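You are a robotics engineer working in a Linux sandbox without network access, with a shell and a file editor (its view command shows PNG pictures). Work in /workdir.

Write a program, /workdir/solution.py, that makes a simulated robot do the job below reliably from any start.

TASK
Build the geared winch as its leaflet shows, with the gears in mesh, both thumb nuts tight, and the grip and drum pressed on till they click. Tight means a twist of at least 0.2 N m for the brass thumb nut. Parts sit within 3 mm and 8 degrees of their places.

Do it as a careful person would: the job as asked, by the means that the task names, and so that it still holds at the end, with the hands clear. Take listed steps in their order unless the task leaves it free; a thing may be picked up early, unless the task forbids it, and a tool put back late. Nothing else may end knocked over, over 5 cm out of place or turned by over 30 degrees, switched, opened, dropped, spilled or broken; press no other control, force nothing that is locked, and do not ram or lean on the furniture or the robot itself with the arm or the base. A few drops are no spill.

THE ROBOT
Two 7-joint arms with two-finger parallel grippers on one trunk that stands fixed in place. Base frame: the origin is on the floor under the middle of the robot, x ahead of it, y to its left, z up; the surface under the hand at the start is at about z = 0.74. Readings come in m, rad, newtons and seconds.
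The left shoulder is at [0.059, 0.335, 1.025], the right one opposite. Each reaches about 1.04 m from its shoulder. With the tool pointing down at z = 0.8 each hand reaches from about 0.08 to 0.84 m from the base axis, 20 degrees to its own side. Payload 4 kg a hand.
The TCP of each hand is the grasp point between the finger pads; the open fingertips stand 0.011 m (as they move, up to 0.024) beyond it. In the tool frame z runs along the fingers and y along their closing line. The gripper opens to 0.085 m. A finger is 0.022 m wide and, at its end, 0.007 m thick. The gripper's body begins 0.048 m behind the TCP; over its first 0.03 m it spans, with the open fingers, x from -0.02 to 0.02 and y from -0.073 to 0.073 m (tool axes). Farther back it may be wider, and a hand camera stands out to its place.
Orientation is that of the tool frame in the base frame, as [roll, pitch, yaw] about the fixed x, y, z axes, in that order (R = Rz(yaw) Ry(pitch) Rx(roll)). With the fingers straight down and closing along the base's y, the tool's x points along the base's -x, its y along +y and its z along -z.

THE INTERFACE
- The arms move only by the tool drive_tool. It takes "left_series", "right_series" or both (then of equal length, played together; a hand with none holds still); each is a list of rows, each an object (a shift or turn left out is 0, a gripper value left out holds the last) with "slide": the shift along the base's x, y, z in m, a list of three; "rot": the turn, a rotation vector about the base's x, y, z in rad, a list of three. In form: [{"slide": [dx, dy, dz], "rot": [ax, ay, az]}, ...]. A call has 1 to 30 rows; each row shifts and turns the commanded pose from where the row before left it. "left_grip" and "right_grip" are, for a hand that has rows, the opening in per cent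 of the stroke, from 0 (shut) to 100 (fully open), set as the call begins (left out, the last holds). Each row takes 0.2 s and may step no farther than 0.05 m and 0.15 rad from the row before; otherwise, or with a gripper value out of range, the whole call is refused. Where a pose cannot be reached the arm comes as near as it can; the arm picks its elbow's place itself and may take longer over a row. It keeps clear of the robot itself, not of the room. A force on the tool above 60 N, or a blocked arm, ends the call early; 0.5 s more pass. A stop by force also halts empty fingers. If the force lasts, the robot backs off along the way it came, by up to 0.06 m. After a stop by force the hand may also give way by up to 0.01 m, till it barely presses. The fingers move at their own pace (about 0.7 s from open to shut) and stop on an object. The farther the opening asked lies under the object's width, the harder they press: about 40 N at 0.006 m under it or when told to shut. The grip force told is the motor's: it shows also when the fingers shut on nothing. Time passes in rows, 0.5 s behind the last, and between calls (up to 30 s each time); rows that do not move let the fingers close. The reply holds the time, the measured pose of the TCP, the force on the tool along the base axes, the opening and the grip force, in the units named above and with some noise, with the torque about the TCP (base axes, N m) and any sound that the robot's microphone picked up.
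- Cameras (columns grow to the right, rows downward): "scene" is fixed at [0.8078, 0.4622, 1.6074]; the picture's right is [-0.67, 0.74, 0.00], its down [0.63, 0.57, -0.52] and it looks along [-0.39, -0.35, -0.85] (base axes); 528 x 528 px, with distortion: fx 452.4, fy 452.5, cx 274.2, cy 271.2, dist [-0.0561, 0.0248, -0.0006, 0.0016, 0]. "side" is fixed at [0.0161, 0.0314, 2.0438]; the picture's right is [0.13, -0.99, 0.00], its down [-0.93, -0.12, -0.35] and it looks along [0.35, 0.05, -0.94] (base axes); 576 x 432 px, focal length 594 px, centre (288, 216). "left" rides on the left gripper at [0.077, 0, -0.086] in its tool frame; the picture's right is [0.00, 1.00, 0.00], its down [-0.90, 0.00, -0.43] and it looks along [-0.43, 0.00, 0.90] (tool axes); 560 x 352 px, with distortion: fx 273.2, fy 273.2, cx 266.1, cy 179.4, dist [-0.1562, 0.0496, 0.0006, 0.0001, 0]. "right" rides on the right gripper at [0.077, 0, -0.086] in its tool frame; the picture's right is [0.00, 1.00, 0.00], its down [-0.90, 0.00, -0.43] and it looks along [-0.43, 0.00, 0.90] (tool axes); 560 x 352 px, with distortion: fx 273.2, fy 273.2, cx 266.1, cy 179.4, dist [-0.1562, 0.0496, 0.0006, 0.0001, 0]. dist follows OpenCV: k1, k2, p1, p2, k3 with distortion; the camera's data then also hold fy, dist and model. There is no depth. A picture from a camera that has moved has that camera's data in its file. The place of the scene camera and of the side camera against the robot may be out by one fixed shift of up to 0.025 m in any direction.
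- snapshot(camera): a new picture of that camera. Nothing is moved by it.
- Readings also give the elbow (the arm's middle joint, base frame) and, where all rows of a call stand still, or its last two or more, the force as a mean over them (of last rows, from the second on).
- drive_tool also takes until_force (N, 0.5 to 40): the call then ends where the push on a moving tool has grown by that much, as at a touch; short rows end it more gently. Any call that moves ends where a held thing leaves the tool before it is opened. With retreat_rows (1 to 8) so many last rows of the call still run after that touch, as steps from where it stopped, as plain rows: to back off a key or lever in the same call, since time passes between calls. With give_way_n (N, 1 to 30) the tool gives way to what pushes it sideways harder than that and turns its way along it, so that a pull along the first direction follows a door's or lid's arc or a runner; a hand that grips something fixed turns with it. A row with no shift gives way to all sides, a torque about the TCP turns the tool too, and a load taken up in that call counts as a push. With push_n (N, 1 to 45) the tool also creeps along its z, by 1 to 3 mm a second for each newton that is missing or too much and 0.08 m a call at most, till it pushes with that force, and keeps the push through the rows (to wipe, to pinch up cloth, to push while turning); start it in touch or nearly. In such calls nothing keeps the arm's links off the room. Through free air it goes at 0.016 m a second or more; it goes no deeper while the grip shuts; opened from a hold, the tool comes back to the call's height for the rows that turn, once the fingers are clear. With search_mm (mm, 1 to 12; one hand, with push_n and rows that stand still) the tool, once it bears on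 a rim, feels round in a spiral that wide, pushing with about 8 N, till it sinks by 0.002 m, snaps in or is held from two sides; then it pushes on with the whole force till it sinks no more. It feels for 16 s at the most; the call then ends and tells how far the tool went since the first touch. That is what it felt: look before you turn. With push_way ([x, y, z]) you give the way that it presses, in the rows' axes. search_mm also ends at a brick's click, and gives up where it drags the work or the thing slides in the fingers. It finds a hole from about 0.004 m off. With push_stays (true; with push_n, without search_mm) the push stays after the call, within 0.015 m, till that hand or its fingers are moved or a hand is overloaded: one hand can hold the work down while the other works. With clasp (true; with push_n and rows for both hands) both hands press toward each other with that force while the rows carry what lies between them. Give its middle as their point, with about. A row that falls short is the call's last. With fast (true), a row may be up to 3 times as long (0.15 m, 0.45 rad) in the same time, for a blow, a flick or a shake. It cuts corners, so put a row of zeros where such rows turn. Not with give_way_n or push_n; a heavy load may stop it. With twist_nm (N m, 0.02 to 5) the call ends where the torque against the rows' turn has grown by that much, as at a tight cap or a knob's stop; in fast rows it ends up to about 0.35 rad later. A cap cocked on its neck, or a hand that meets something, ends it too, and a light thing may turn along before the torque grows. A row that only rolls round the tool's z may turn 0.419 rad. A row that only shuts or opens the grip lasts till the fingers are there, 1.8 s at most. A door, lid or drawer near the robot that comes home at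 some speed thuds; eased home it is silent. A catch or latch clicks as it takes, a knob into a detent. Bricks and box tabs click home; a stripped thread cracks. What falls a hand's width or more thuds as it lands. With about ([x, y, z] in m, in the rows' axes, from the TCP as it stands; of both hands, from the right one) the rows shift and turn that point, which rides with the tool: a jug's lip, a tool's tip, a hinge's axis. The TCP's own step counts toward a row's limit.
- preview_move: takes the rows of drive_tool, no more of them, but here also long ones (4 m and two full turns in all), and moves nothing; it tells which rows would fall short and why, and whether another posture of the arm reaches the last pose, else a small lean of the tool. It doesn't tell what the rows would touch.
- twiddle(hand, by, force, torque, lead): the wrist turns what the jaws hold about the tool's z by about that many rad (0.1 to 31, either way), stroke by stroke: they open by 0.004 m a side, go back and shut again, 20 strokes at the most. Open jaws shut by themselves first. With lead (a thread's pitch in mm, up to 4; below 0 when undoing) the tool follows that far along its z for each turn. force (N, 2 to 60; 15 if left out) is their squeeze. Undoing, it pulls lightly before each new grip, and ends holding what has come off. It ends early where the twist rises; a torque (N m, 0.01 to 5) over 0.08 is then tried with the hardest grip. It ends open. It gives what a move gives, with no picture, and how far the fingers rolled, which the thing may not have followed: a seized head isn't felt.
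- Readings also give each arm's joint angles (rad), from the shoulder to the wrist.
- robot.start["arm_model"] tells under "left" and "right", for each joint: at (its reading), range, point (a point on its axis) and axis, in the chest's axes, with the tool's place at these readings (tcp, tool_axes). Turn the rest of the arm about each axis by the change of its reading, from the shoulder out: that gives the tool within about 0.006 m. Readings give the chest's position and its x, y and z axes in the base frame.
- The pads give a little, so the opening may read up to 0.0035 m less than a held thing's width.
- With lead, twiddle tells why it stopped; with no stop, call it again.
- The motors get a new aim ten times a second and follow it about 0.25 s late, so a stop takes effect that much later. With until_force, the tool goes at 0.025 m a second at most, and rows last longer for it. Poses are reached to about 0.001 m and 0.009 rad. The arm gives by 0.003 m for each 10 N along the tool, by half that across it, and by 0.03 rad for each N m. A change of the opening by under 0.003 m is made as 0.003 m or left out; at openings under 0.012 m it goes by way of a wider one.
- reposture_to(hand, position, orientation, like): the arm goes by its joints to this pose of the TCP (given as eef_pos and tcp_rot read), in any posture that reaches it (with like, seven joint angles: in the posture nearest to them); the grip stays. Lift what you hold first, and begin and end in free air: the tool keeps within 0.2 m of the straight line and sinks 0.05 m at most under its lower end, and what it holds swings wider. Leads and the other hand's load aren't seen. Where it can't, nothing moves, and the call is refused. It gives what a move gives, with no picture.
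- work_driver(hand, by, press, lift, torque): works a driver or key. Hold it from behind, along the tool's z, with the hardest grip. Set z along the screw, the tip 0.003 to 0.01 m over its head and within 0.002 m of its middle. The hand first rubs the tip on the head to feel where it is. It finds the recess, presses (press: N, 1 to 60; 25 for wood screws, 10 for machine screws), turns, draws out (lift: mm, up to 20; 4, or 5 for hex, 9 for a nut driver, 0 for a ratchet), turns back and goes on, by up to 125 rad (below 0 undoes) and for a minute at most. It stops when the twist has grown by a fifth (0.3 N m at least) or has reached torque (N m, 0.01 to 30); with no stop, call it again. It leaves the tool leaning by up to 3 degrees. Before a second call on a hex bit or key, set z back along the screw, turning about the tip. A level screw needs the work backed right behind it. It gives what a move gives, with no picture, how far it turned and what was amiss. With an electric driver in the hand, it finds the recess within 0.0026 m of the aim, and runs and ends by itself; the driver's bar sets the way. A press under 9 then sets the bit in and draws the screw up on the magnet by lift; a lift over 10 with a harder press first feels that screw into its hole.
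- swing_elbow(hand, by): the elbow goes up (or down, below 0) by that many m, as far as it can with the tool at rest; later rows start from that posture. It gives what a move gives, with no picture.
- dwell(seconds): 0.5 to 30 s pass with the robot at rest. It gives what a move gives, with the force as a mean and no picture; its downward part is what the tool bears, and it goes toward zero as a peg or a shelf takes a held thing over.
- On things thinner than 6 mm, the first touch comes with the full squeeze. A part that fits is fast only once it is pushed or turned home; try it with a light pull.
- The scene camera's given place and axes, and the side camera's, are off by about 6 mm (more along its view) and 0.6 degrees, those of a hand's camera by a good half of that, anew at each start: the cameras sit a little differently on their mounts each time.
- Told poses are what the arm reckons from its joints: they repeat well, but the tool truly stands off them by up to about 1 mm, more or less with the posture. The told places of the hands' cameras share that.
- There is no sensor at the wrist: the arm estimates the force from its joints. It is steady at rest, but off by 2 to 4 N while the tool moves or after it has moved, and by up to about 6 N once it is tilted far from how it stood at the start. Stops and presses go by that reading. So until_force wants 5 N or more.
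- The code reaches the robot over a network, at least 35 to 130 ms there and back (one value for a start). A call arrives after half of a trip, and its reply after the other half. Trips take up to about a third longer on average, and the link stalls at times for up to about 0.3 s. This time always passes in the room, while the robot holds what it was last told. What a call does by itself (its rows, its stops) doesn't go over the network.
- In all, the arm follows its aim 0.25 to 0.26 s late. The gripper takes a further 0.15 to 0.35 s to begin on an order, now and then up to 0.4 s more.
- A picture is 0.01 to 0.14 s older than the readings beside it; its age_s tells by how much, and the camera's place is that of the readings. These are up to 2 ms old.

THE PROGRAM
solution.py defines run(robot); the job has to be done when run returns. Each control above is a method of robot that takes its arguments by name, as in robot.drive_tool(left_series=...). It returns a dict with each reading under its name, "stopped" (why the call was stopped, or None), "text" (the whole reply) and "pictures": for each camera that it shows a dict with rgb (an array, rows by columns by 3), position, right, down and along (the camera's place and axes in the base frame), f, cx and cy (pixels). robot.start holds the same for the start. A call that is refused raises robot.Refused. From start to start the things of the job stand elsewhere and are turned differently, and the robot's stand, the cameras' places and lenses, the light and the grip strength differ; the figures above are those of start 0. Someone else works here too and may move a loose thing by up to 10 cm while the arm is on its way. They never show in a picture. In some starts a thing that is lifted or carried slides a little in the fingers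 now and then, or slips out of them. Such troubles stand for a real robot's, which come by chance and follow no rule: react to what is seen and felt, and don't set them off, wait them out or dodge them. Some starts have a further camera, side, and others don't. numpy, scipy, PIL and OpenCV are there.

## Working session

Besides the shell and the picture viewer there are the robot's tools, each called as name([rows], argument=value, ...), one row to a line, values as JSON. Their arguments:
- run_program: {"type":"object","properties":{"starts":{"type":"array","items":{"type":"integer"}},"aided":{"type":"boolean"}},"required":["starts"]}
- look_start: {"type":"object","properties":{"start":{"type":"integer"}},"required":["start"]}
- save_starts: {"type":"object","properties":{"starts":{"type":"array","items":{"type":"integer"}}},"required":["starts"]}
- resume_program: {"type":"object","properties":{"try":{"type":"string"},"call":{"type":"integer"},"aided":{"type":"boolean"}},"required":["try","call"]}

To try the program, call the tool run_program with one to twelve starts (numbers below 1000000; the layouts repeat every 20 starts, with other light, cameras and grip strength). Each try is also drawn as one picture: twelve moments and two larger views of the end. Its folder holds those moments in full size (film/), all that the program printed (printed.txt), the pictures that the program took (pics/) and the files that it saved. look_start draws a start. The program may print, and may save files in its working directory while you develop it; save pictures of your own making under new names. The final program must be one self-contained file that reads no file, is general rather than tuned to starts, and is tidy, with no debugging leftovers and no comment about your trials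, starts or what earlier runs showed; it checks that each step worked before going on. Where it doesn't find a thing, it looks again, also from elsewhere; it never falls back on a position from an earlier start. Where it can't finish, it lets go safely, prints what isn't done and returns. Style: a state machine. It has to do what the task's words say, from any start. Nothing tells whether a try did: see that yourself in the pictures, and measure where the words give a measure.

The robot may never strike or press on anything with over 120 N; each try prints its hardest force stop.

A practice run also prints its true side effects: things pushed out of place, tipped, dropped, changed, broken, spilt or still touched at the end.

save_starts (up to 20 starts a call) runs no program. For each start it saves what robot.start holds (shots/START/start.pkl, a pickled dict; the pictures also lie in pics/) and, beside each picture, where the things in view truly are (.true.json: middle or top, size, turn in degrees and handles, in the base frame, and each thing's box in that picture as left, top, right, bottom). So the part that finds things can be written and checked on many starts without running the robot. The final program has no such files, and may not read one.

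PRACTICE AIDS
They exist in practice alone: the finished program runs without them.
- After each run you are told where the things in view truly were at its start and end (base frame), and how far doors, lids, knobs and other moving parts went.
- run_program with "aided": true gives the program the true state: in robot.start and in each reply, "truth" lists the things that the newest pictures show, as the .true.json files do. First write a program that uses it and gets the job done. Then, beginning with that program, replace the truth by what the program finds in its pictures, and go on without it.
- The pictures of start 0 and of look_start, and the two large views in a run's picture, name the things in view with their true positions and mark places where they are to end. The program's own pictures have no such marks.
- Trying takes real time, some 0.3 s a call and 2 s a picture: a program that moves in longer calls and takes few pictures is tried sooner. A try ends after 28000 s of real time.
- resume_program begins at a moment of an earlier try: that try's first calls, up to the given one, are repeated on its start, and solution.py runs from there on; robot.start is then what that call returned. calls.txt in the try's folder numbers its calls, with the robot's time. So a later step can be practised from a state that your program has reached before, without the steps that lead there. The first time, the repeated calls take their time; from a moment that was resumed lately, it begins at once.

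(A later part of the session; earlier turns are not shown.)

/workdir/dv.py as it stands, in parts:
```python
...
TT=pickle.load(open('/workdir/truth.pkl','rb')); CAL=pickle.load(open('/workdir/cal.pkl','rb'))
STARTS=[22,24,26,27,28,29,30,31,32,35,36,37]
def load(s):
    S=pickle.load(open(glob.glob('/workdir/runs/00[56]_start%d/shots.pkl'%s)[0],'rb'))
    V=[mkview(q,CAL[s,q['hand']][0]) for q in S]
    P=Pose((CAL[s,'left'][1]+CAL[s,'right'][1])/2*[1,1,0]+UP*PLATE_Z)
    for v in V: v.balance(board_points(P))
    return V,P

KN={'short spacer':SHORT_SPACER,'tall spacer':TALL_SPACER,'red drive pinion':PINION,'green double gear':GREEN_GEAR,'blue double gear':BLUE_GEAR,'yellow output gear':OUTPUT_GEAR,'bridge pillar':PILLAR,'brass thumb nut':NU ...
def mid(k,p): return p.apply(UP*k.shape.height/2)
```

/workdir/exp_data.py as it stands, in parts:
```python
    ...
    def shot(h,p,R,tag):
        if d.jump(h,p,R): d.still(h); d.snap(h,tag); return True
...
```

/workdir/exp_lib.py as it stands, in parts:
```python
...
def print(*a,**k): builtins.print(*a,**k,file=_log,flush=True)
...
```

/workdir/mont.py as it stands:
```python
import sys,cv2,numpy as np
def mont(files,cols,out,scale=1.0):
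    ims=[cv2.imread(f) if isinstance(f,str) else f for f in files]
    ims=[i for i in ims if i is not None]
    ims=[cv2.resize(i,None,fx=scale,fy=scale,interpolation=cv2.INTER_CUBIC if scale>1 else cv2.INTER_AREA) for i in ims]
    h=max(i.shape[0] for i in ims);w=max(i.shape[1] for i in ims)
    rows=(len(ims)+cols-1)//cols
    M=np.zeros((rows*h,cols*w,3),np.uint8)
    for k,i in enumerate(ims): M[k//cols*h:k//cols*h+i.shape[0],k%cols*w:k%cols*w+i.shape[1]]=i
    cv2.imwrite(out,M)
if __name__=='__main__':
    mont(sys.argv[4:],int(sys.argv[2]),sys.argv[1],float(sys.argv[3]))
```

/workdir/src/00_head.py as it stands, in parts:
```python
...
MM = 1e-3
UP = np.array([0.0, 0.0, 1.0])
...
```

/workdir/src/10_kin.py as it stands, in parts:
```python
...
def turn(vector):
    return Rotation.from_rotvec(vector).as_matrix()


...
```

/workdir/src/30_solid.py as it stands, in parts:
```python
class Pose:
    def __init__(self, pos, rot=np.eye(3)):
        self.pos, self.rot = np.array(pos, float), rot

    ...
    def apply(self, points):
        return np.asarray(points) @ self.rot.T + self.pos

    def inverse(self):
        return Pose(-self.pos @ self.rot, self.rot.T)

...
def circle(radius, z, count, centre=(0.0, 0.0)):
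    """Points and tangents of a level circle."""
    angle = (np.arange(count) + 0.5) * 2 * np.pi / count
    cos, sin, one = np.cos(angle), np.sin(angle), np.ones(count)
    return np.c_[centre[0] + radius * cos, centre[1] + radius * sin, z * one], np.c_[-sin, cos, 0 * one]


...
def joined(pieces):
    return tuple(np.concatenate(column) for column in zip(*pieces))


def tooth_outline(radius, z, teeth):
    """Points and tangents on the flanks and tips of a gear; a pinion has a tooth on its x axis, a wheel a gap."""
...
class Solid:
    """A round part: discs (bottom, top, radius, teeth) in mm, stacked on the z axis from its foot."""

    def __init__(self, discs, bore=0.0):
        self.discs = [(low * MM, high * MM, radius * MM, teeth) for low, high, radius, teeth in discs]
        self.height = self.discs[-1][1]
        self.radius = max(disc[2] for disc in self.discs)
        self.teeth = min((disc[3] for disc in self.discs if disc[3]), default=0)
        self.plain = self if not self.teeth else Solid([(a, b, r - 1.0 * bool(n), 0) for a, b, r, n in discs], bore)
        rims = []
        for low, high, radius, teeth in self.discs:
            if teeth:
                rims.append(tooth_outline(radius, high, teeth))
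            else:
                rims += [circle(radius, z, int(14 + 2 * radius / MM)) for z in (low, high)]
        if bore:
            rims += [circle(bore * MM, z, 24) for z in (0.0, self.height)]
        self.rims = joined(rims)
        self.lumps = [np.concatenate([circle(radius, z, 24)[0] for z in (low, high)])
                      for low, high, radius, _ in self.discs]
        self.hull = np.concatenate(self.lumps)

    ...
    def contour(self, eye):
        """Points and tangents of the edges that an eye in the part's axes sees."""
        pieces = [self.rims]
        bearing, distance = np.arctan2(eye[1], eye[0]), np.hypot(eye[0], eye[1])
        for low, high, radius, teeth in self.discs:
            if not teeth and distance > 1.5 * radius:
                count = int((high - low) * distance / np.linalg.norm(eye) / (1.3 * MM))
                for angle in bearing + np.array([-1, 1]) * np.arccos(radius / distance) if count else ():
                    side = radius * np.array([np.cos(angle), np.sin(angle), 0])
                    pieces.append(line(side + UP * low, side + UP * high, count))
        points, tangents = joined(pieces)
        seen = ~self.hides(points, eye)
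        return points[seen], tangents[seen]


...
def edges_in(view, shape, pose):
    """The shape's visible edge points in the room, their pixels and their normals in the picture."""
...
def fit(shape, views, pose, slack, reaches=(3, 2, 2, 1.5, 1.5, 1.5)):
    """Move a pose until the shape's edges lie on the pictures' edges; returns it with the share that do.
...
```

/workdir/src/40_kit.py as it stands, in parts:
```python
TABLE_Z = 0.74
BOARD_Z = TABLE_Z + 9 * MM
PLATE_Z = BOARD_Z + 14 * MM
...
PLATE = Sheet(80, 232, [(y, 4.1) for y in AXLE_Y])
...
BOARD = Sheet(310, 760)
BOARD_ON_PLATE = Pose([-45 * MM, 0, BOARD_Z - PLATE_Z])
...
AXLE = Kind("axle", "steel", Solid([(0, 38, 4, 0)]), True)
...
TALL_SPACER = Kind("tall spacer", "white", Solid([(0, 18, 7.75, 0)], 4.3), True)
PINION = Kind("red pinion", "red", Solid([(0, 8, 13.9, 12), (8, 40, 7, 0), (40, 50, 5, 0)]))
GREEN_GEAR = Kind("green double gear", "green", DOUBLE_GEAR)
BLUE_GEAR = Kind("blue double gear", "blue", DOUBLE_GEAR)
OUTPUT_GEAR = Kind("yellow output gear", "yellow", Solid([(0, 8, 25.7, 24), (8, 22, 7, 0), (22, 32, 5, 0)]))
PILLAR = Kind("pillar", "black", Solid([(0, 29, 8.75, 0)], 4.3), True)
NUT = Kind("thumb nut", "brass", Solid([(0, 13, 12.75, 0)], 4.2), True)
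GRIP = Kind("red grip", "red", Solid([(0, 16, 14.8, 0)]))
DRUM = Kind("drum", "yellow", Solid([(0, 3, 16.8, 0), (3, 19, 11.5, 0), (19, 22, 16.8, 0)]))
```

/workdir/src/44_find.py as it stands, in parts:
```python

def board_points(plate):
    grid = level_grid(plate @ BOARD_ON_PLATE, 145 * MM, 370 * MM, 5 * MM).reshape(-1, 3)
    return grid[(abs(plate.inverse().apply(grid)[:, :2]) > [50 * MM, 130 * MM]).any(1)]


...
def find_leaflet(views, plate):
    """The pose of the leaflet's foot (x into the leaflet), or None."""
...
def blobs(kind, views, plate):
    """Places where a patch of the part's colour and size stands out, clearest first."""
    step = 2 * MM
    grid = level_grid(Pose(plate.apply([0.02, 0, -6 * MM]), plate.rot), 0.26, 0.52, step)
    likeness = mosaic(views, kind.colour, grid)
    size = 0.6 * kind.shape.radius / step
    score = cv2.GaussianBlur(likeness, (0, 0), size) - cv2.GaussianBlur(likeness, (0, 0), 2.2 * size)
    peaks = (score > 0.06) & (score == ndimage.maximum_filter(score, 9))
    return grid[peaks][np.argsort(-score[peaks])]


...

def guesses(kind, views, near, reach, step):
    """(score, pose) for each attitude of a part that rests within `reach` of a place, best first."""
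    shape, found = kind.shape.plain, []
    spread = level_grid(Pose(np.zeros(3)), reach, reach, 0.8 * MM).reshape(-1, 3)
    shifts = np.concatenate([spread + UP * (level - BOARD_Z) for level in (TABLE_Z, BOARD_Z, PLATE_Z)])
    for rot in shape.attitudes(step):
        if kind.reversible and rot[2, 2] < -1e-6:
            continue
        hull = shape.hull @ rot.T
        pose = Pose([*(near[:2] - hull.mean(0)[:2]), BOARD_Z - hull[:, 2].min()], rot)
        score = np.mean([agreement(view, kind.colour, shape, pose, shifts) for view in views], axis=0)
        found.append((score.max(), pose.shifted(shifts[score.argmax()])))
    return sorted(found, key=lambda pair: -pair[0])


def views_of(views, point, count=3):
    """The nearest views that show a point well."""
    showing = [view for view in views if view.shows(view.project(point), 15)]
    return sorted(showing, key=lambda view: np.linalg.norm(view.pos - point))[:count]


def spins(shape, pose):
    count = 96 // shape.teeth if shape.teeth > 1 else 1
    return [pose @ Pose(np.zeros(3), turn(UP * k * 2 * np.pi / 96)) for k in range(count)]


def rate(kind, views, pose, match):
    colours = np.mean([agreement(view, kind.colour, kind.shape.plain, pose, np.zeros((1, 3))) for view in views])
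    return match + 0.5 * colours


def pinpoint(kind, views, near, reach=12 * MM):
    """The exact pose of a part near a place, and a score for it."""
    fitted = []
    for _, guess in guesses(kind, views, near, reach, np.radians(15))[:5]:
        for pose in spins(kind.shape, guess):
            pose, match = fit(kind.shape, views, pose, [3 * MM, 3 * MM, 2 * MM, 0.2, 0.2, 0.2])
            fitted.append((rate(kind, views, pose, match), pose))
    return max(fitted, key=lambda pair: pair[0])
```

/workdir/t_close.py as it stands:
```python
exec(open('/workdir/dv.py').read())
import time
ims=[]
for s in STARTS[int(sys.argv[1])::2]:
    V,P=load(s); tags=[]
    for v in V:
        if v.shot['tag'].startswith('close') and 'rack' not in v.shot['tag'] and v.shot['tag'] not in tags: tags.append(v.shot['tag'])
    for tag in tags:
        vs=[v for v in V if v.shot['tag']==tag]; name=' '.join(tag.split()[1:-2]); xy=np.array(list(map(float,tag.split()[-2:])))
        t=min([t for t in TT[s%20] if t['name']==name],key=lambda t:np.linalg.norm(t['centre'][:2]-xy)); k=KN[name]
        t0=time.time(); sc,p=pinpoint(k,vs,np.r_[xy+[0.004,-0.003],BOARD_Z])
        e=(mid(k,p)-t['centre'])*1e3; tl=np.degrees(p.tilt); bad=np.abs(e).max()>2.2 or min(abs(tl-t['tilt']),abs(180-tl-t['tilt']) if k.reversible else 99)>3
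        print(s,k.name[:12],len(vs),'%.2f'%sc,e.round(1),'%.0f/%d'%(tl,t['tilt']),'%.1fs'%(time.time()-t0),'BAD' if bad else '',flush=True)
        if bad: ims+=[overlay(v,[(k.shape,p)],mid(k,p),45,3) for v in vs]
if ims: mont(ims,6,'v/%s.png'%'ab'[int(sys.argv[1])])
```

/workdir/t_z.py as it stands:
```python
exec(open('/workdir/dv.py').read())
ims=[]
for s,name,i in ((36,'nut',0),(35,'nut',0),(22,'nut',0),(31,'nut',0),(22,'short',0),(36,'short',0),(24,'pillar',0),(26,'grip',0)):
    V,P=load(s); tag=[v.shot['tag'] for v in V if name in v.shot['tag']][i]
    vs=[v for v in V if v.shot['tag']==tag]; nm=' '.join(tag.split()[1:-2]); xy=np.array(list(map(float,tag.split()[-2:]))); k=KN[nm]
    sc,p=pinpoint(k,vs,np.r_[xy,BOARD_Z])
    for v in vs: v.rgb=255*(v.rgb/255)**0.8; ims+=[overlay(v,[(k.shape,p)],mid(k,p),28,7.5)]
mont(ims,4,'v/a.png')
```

View /workdir/v/a.png

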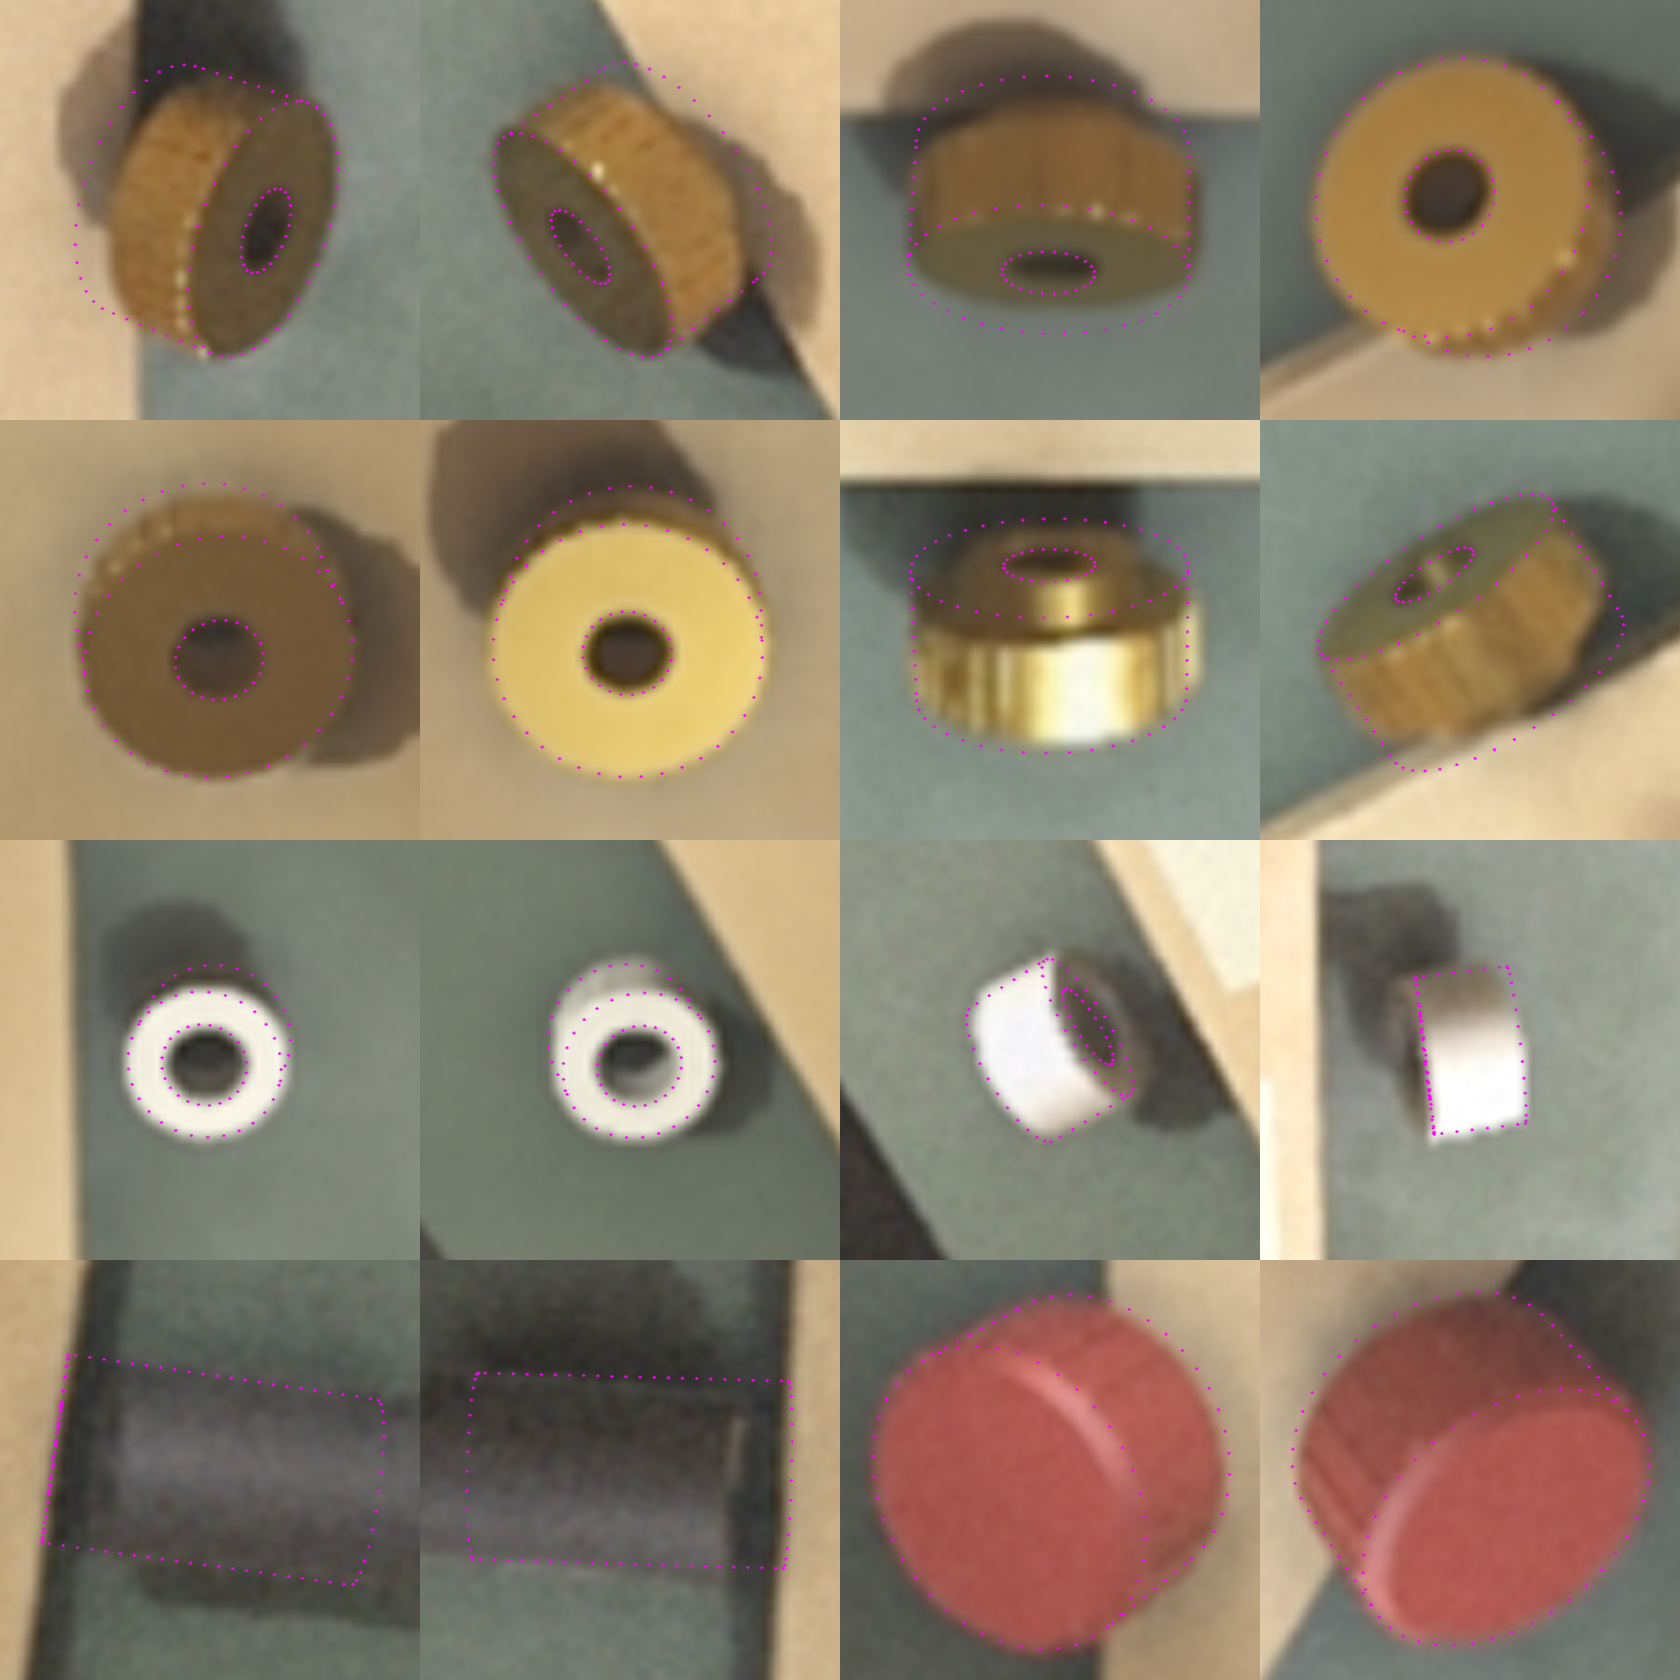

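```bash
cd /workdir && python - <<'E'
s=open('src/30_solid.py').read()
s=s.replace("def __init__(self, discs, bore=0.0):","def __init__(self, discs, bore=0.0, blind=False):")
s=s.replace("        self.plain = self if not self.teeth else Solid([(a, b, r - 1.0 * bool(n), 0) for a, b, r, n in discs], bore)\n","")
s=s.replace("for z in (0.0, self.height)]","for z in ([0.0] if blind else [0.0, self.height])]")
s=s.replace('''        self.lumps = [np.concatenate([circle(radius, z, 24)[0] for z in (low, high)])
                      for low, high, radius, _ in self.discs]''','''        self.lumps = [np.concatenate([circle(radius - MM * bool(teeth), z, 24)[0] for z in (low, high)])
                      for low, high, radius, teeth in self.discs]''')
open('src/30_solid.py','w').write(s)
s=open('src/40_kit.py').read()
s=s.replace("(40, 50, 5, 0)]))","(40, 50, 5, 0)], 4.3, True))").replace("(22, 32, 5, 0)]))","(22, 32, 5, 0)], 4.3, True))")
s=s.replace("Solid([(0, 13, 12.75, 0)], 4.2), True)","Solid([(0, 4, 8, 0), (4, 13, 12.75, 0)], 4.0))")
s=s.replace("Solid([(0, 16, 14.8, 0)]))","Solid([(0, 14.8, 14.8, 0), (14.8, 16, 13.6, 0)], 5.2, True))").replace("(19, 22, 16.8, 0)]))","(19, 22, 16.8, 0)], 5.2, True))")
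open('src/40_kit.py','w').write(s)
s=open('src/44_find.py').read()
s=s.replace("kind.shape.plain","kind.shape")
s=s[:s.index("def pinpoint")]+'''def pinpoint(kind, views, near, reach=12 * MM):
    """The exact pose of a part near a place, and a score for it; standing and lying are likelier than leaning."""
    ranked = [pose for _, pose in guesses(kind, views, near, reach, np.radians(15))]
    trials = [(pose, LEANING, 0.0) for pose in ranked[:6]]
    for tilt in (0, np.pi / 2, np.pi):
        trials += [(pose, RESTING, 0.1) for pose in ranked if abs(pose.tilt - tilt) < 0.01][:1]
    fitted = []
    for guess, slack, bonus in trials:
        pose, _ = max((fit(kind.shape, views, spun, slack, (3, 2, 2)) for spun in spins(kind.shape, guess)),
                      key=lambda pair: pair[1])
        pose, match = fit(kind.shape, views, pose, slack)
        fitted.append((rate(kind, views, pose, match) + bonus, pose))
    return max(fitted, key=lambda pair: pair[0])
'''
s=s.replace("def board_points","LEANING = np.array([3 * MM, 3 * MM, 2 * MM, 0.2, 0.2, 0.2])\nRESTING = np.array([3 * MM, 3 * MM, 1e-6, 1e-5, 1e-5, 0.2])\n\n\ndef board_points")
open('src/44_find.py','w').write(s)
s=open('t_close.py').read()
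s=s.replace("        print(s,k.name","        res.setdefault(k.name,[]).append(round(float(sc),2))\n        if bad or t['tilt']%180: print(s,k.name").replace("ims=[]","ims=[];res={}")+"for k in res: print(k,sorted(res[k]))\n"
open('t_close.py','w').write(s)
E
(python t_close.py 0 > /tmp/c0 & python t_close.py 1 > /tmp/c1; wait) 2>&1; cat /tmp/c0 /tmp/c1
```

```text
22 yellow outpu 2 1.04 [ 0.2  0.5 -0.8] 14/14 1.7s 
22 blue double  2 1.16 [-0.1  0.3  0.5] 180/0 1.6s BAD
26 red grip 2 0.97 [ 0.2  0.2 -0.5] 34/33 1.2s 
26 green double 2 1.23 [0.1 0.1 0.5] 180/0 1.6s BAD
26 blue double  2 1.25 [-0.2  0.3  0.5] 180/0 1.6s BAD
28 green double 2 1.08 [-0.3 -0.4  0.4] 154/21 1.5s BAD
28 blue double  2 1.23 [ 0.6 -0.3 -0.4] 165/13 1.6s BAD
30 pillar 2 0.70 [ 0.5  0.4 -1.1] 89/90 0.7s 
30 yellow outpu 2 0.13 [ -3.7 -13.   22.5] 90/0 1.7s BAD
30 blue double  2 1.28 [-0.  -0.3  0.5] 180/0 1.6s BAD
32 short spacer 2 1.10 [ 0.   0.1 -0.3] 90/90 0.6s 
32 blue double  2 1.06 [ 0.4  0.5 -0.1] 159/17 1.5s BAD
32 green double 2 0.99 [-1.5  0.9 -0.1] 157/13 1.5s BAD
32 yellow outpu 2 1.05 [-0.3  0.   0.1] 13/14 1.7s 
36 thumb nut 2 1.16 [ 0.7 -0.4 -0.8] 47/47 1.1s 
36 short spacer 2 0.94 [-1.2  0.2 -0.8] 76/90 0.6s BAD
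36 thumb nut 2 1.13 [ 0.4  0.5 -0.4] 4/0 1.1s BAD
36 green double 2 1.06 [-1.2  0.8  1.7] 157/12 1.6s BAD
short spacer [0.94, 1.05, 1.1, 1.23, 1.27, 1.29]
pillar [0.7, 1.06, 1.06, 1.21, 1.26, 1.31, 1.32, 1.35]
thumb nut [1.11, 1.13, 1.16, 1.16, 1.18, 1.22, 1.24, 1.3]
yellow output gear [0.13, 0.88, 1.04, 1.05, 1.07]
blue double gear [1.06, 1.16, 1.23, 1.25, 1.28]
red grip [0.78, 0.89, 0.97, 0.97]
tall spacer [0.97, 1.3]
green double gear [0.99, 1.06, 1.08, 1.23]
24 thumb nut 2 1.20 [-0.9 -0.5  0.3] 16/16 1.3s 
24 pillar 2 0.85 [-4.7 -0.9 -0.3] 90/90 0.8s BAD
24 green double 2 1.17 [-0.2  0.4 -0.3] 162/16 1.6s BAD
27 tall spacer 2 1.19 [-0.6 -0.4 -0.3] 90/90 0.6s 
27 yellow outpu 2 0.68 [-1.7  0.3 -2.6] 16/20 1.7s BAD
27 blue double  2 1.10 [-0.2  0.4  0.5] 180/0 1.6s BAD
29 thumb nut 2 1.18 [-0.7 -0.4 -0.5] 15/17 1.1s 
29 pillar 2 0.99 [-0.5 -0.1 -0.3] 90/90 0.7s 
29 yellow outpu 2 1.04 [-0.4  0.  -0.6] 20/20 1.8s 
29 blue double  2 1.34 [-0.4  0.3  0.5] 180/0 1.7s BAD
29 green double 2 1.25 [-0.3  0.4  0.5] 180/0 1.6s BAD
31 thumb nut 2 0.95 [ 0.2 -0.4  0.6] 90/90 1.1s 
31 yellow outpu 2 1.08 [0.8 0.  0.5] 13/13 1.7s 
31 green double 2 1.34 [ 0.2 -0.3  0.5] 180/0 1.6s BAD
35 thumb nut 2 1.07 [-0.1 -1.1  0.2] 46/46 1.1s 
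35 blue double  2 1.19 [0.5 0.2 0.5] 161/16 1.5s BAD
35 green double 2 1.28 [ 0.1 -0.2  0.5] 180/0 1.5s BAD
37 red grip 2 0.97 [ 0.7  0.8 -0.5] 25/27 1.2s 
37 blue double  2 1.11 [0.6 0.2 0.5] 180/0 1.5s BAD
thumb nut [0.95, 1.06, 1.07, 1.14, 1.18, 1.18, 1.19, 1.19, 1.2]
pillar [0.85, 0.99, 1.04, 1.27, 1.27, 1.28, 1.34, 1.39]
short spacer [1.16, 1.2, 1.25, 1.28]
green double gear [1.17, 1.25, 1.28, 1.34]
yellow output gear [0.68, 1.04, 1.08, 1.08]
red grip [0.93, 0.97, 0.97, 1.1]
tall spacer [1.09, 1.19, 1.22]
blue double gear [1.1, 1.11, 1.19, 1.34]
red pinion [0.76, 0.81]
```

```bash
cd /workdir && python - <<'E'
s=open('src/30_solid.py').read()
s=s.replace("rims.append(tooth_outline(radius, high, teeth))","rims.append(tooth_outline(radius, high, teeth))\n                undersides.append(tooth_outline(radius, low, teeth))")
s=s.replace("        rims = []\n","        rims, undersides = [], []\n")
s=s.replace('''        rims, undersides = [], []
        for low, high, radius, teeth in self.discs:
            if teeth:
                rims.append(tooth_outline(radius, high, teeth))
                undersides.append(tooth_outline(radius, low, teeth))
            else:
                rims += [circle(radius, z, int(14 + 2 * radius / MM)) for z in (low, high)]
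        if bore:
            rims += [circle(bore * MM, z, 24) for z in ([0.0] if blind else [0.0, self.height])]
        self.rims = joined(rims)
''','''        rims = [circle(radius, z, int(14 + 2 * radius / MM))
                for low, high, radius, teeth in self.discs if not teeth for z in (low, high)]
        rims += [circle(bore * MM, z, 24) for z in ([0.0] if blind else [0.0, self.height]) if bore]
        self.rims = [joined(rims + [tooth_outline(disc[2], disc[face], disc[3]) for disc in self.discs if disc[3]])
                     for face in (0, 1)]
''')
s=s.replace("pieces = [self.rims]","pieces = [self.rims[int(eye[2] > 0)]]")
open('src/30_solid.py','w').write(s)
s=open('src/44_find.py').read()
s=s.replace("def guesses(kind, views, near, reach, step):","""def ground(plate, points, margin=0.0):
    \"\"\"The height of table, board or plate under the points, with board and plate larger by a margin.\"\"\"
    on_board = (abs((plate @ BOARD_ON_PLATE).inverse().apply(points)[..., :2]) < BOARD.half + margin).all(-1)
    on_plate = (abs(plate.inverse().apply(points)[..., :2]) < PLATE.half + margin).all(-1)
    return np.where(on_plate, PLATE_Z, np.where(on_board, BOARD_Z, TABLE_Z))


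def guesses(kind, views, plate, near, reach, step):""")
s=s.replace("np.concatenate([spread + UP * (level - BOARD_Z) for level in (TABLE_Z, BOARD_Z, PLATE_Z)])","np.concatenate([spread + np.outer(ground(plate, near + spread, margin) - BOARD_Z, UP)\n                             for margin in (-6 * MM, 3 * MM)])")
s=s.replace("def pinpoint(kind, views, near,","def pinpoint(kind, views, plate, near,").replace("guesses(kind, views, near, reach, np","guesses(kind, views, plate, near, reach, np")
s=s.replace('''        fitted.append((rate(kind, views, pose, match) + bonus, pose))
    return max(fitted, key=lambda pair: pair[0])''','''        length = sum(len(edges_in(view, kind.shape, pose)[0]) for view in views)
        fitted.append((rate(kind, views, pose, match), pose, length, bonus - 0.1 * (pose.tilt > 2)))
    longest = max(entry[2] for entry in fitted)
    return max(fitted, key=lambda entry: (entry[0] - 0.4) * np.sqrt(entry[2] / longest) + entry[3])[:2]''')
open('src/44_find.py','w').write(s)
E
sed -i 's/pinpoint(k,vs,/pinpoint(k,vs,P,/' t_close.py t_z.py
(python t_close.py 0 > /tmp/c0 & python t_close.py 1 > /tmp/c1; wait) 2>&1; cat /tmp/c0 /tmp/c1 | grep -v "s $"
```

```text
30 yellow outpu 2 0.02 [-7.   7.9  8.5] 90/0 1.7s BAD
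36 short spacer 2 0.94 [-1.2  0.2 -0.8] 76/90 0.6s BAD
36 thumb nut 2 1.13 [ 0.4  0.5 -0.4] 4/0 1.1s BAD
short spacer [0.94, 0.95, 1.0, 1.13, 1.17, 1.19]
pillar [0.7, 0.96, 0.96, 1.11, 1.16, 1.22, 1.25, 1.31]
thumb nut [1.01, 1.06, 1.08, 1.12, 1.13, 1.14, 1.16, 1.2]
yellow output gear [0.02, 0.88, 0.97, 1.04, 1.05]
blue double gear [0.93, 1.11, 1.13, 1.14, 1.23]
red grip [0.78, 0.79, 0.87, 0.97]
tall spacer [0.87, 1.2]
green double gear [0.98, 1.01, 1.08, 1.08]
24 pillar 2 0.75 [-4.7 -0.9 -0.3] 90/90 0.6s BAD
27 yellow outpu 2 0.68 [-1.7  0.3 -2.6] 16/20 1.6s BAD
thumb nut [0.85, 0.96, 1.04, 1.07, 1.08, 1.09, 1.09, 1.18, 1.2]
pillar [0.75, 0.89, 1.04, 1.17, 1.18, 1.24, 1.27, 1.29]
short spacer [1.06, 1.1, 1.15, 1.18]
green double gear [1.04, 1.06, 1.12, 1.23]
yellow output gear [0.68, 0.98, 1.04, 1.08]
red grip [0.83, 0.87, 0.97, 1.0]
tall spacer [0.99, 1.09, 1.12]
blue double gear [0.9, 0.98, 1.2, 1.21]
red pinion [0.66, 0.71]
```

```bash
cd /workdir && python - <<'E'
s=open('src/44_find.py').read()
s=s.replace("RESTING, 0.1)","RESTING, 0.2)").replace("- 0.1 * (pose.tilt > 2)","- 0.15 * (pose.tilt > 2)")
s=s.replace('''    for guess, slack, bonus in trials:
        pose, _ = max((fit(kind.shape, views, spun, slack, (3, 2, 2)) for spun in spins(kind.shape, guess)),
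                      key=lambda pair: pair[1])
        pose, match = fit(kind.shape, views, pose, slack)
''','''    for guess, slack, bonus in trials:
        pose, match = refine(kind.shape, views, guess, slack)
''')
a=s.index("def spins"); b=s.index("def rate")
s=s[:a]+'''def refine(shape, views, pose, slack):
    """As `fit`, for a gear also over all ways that its teeth may stand."""
    for _ in range(2 if shape.teeth > 1 else 0):
        spun = [pose @ Pose(np.zeros(3), turn(UP * k * 2 * np.pi / 96)) for k in range(96 // shape.teeth)]
        pose, _ = max((fit(shape, views, start, slack, (4, 3, 2)) for start in spun), key=lambda pair: pair[1])
    return fit(shape, views, pose, slack)


'''+s[b:]
s+='''

def sightings(kind, views, plate):
    """(score, rough pose) of all that may be such a part, best first."""
    found = []
    for place in blobs(kind, views, plate)[:12]:
        showing = views_of(views, place)
        if showing:
            found.append(guesses(kind, showing, plate, place, 10 * MM, np.radians(30))[0])
    return sorted(found, key=lambda pair: -pair[0])
'''
open('src/44_find.py','w').write(s)
E
cat > t_sur.py <<'E'
exec(open('/workdir/dv.py').read())
import time
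for s in STARTS[int(sys.argv[1])::2]:
    V,P=load(s); vs=[v for v in V if v.shot['tag']=='survey']; t0=time.time()
    L=find_leaflet(vs,P); out=''
    for name,k in KN.items():
        if k is AXLE: continue
        T=[t for t in TT[s%20] if t['name']==name]
        f=sightings(k,vs,P); good=[];bad=[]
        for sc,p in f:
            c=mid(k,p); q=L.inverse().apply(c); r=c-P.pos
            if q[0]>-0.003 and abs(q[1])<0.215: continue
            if any(np.linalg.norm(c-t['centre'])<0.008 for t in T) or (k is DRUM and not good): good.append(sc)
            else:
                o=[t['name'].split()[-1][:4] for t in TT[s%20] if np.linalg.norm(c-t['centre'])<0.02]
                bad.append((sc,o[0] if o else '%d,%d'%tuple(r[:2]*1e3)))
        out+=' %s:%s/%s'%(k.name[:5],','.join('%d'%(g*100) for g in good[:2]),'%d(%s)'%(bad[0][0]*100,bad[0][1]) if bad else '')
    print(s,'%.0fs'%(time.time()-t0),((L.pos-P.pos)[:2]*1e3).round(),round(np.degrees(L.heading)),out,flush=True)
E
(python t_sur.py 0 > /tmp/c0 & python t_sur.py 1 > /tmp/c1; wait) 2>&1; cat /tmp/c0 /tmp/c1; (python t_close.py 0 > /tmp/c0 & python t_close.py 1 > /tmp/c1; wait) 2>&1; cat /tmp/c0 /tmp/c1 | grep BAD
```

```text
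22 13s [183. -29.] 2  short:105/76(spac) tall :88/78(spac) red p:61/27(grip) green:59/ blue :43/ yello:36/31(-5,-255) pilla:98,97/30(-250,14) thumb:95,93/48(-183,356) red g:96/49(pini) drum:86/53(gear)
26 14s [174. -36.] -9  short:86/91(spac) tall :86/65(spac) red p:58/35(grip) green:57/ blue :44/ yello:55/28(-194,-63) pilla:88,69/34(-250,14) thumb:89,89/51(-207,-56) red g:86/52(pini) drum:100/51(nut)
28 13s [190.  14.] -9  short:96/80(spac) tall :87/73(spac) red p:62/30(grip) green:40/ blue :39/ yello:52/31(-219,-282) pilla:103,86/34(-250,29) thumb:101,100/47(-224,-281) red g:93/48(pini) drum:62/47(nut)
30 15s [188. -19.] -7  short:97/60(spac) tall :87/71(spac) red p:63/29(grip) green:50/ blue :53/ yello:47/29(-140,-324) pilla:87,74/32(-249,33) thumb:96,87/40(-182,354) red g:94/52(pini) drum:94/42(nut)
32 13s [185.  50.] -6  short:65/69(spac) tall :87/54(249,-185) red p:54/31(grip) green:43/ blue :/40(-195,-192) yello:36/28(-207,-72) pilla:91,91/27(-246,-343) thumb:96,84/50(-210,-67) red g:106/50(pini) drum:89/50(nut)
36 15s [186. -14.] 8  short:85/60(spac) tall :86/58(spac) red p:51/30(grip) green:42/ blue :/46(gear) yello:48/29(-159,-362) pilla:86,83/38(-250,412) thumb:96,62/37(-158,-350) red g:81/54(pini) drum:91/46(nut)
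24 14s [174.   0.] -1  short:96/59(spac) tall :84/67(spac) red p:61/30(grip) green:/46(gear) blue :45/ yello:63/26(-17,-170) pilla:86,62/31(-250,-97) thumb:98,92/39(-132,-74) red g:105/51(pini) drum:90/42(nut)
27 14s [172.   6.] -4  short:93/62(spac) tall :76/57(spac) red p:56/30(grip) green:57/ blue :40/ yello:/38(gear) pilla:95,87/29(-250,-105) thumb:94,91/41(-182,283) red g:96/50(pini) drum:77/44(gear)
29 13s [187.  34.] 15  short:90/62(278,-172) tall :87/63(spac) red p:59/36(grip) green:48/ blue :54/ yello:/36(gear) pilla:104,67/34(-250,31) thumb:95,80/42(-180,353) red g:102/43(pini) drum:92/44(nut)
31 16s [164.  87.] 1  short:90/66(spac) tall :84/61(spac) red p:58/32(grip) green:54/ blue :44/ yello:43/30(-83,-319) pilla:100,96/41(-250,-351) thumb:101,65/42(-198,12) red g:95/48(pini) drum:93/54(nut)
35 13s [190. -52.] 7  short:100/56(spac) tall :90/80(spac) red p:56/29(grip) green:57/ blue :/36(gear) yello:48/30(-216,-97) pilla:86,81/35(-249,-81) thumb:75,68/45(-200,-95) red g:89/50(pini) drum:64/32(gear)
37 14s [183. -19.] 10  short:98/76(spac) tall :86/57(spac) red p:52/43(grip) green:43/ blue :41/ yello:50/31(nut) pilla:100,95/34(-250,-177) thumb:97,91/51(-130,-96) red g:83/57(pini) drum:65/51(nut)
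30 pillar 2 0.58 [-4.5  1.3 -0.3] 90/90 0.6s BAD
30 yellow outpu 2 0.02 [-7.1  7.8  8.5] 90/0 2.0s BAD
24 pillar 2 0.75 [-4.7 -0.9 -0.3] 90/90 0.6s BAD
37 red grip 2 0.95 [ 0.9  0.8 -0.6] 21/27 1.2s BAD
```

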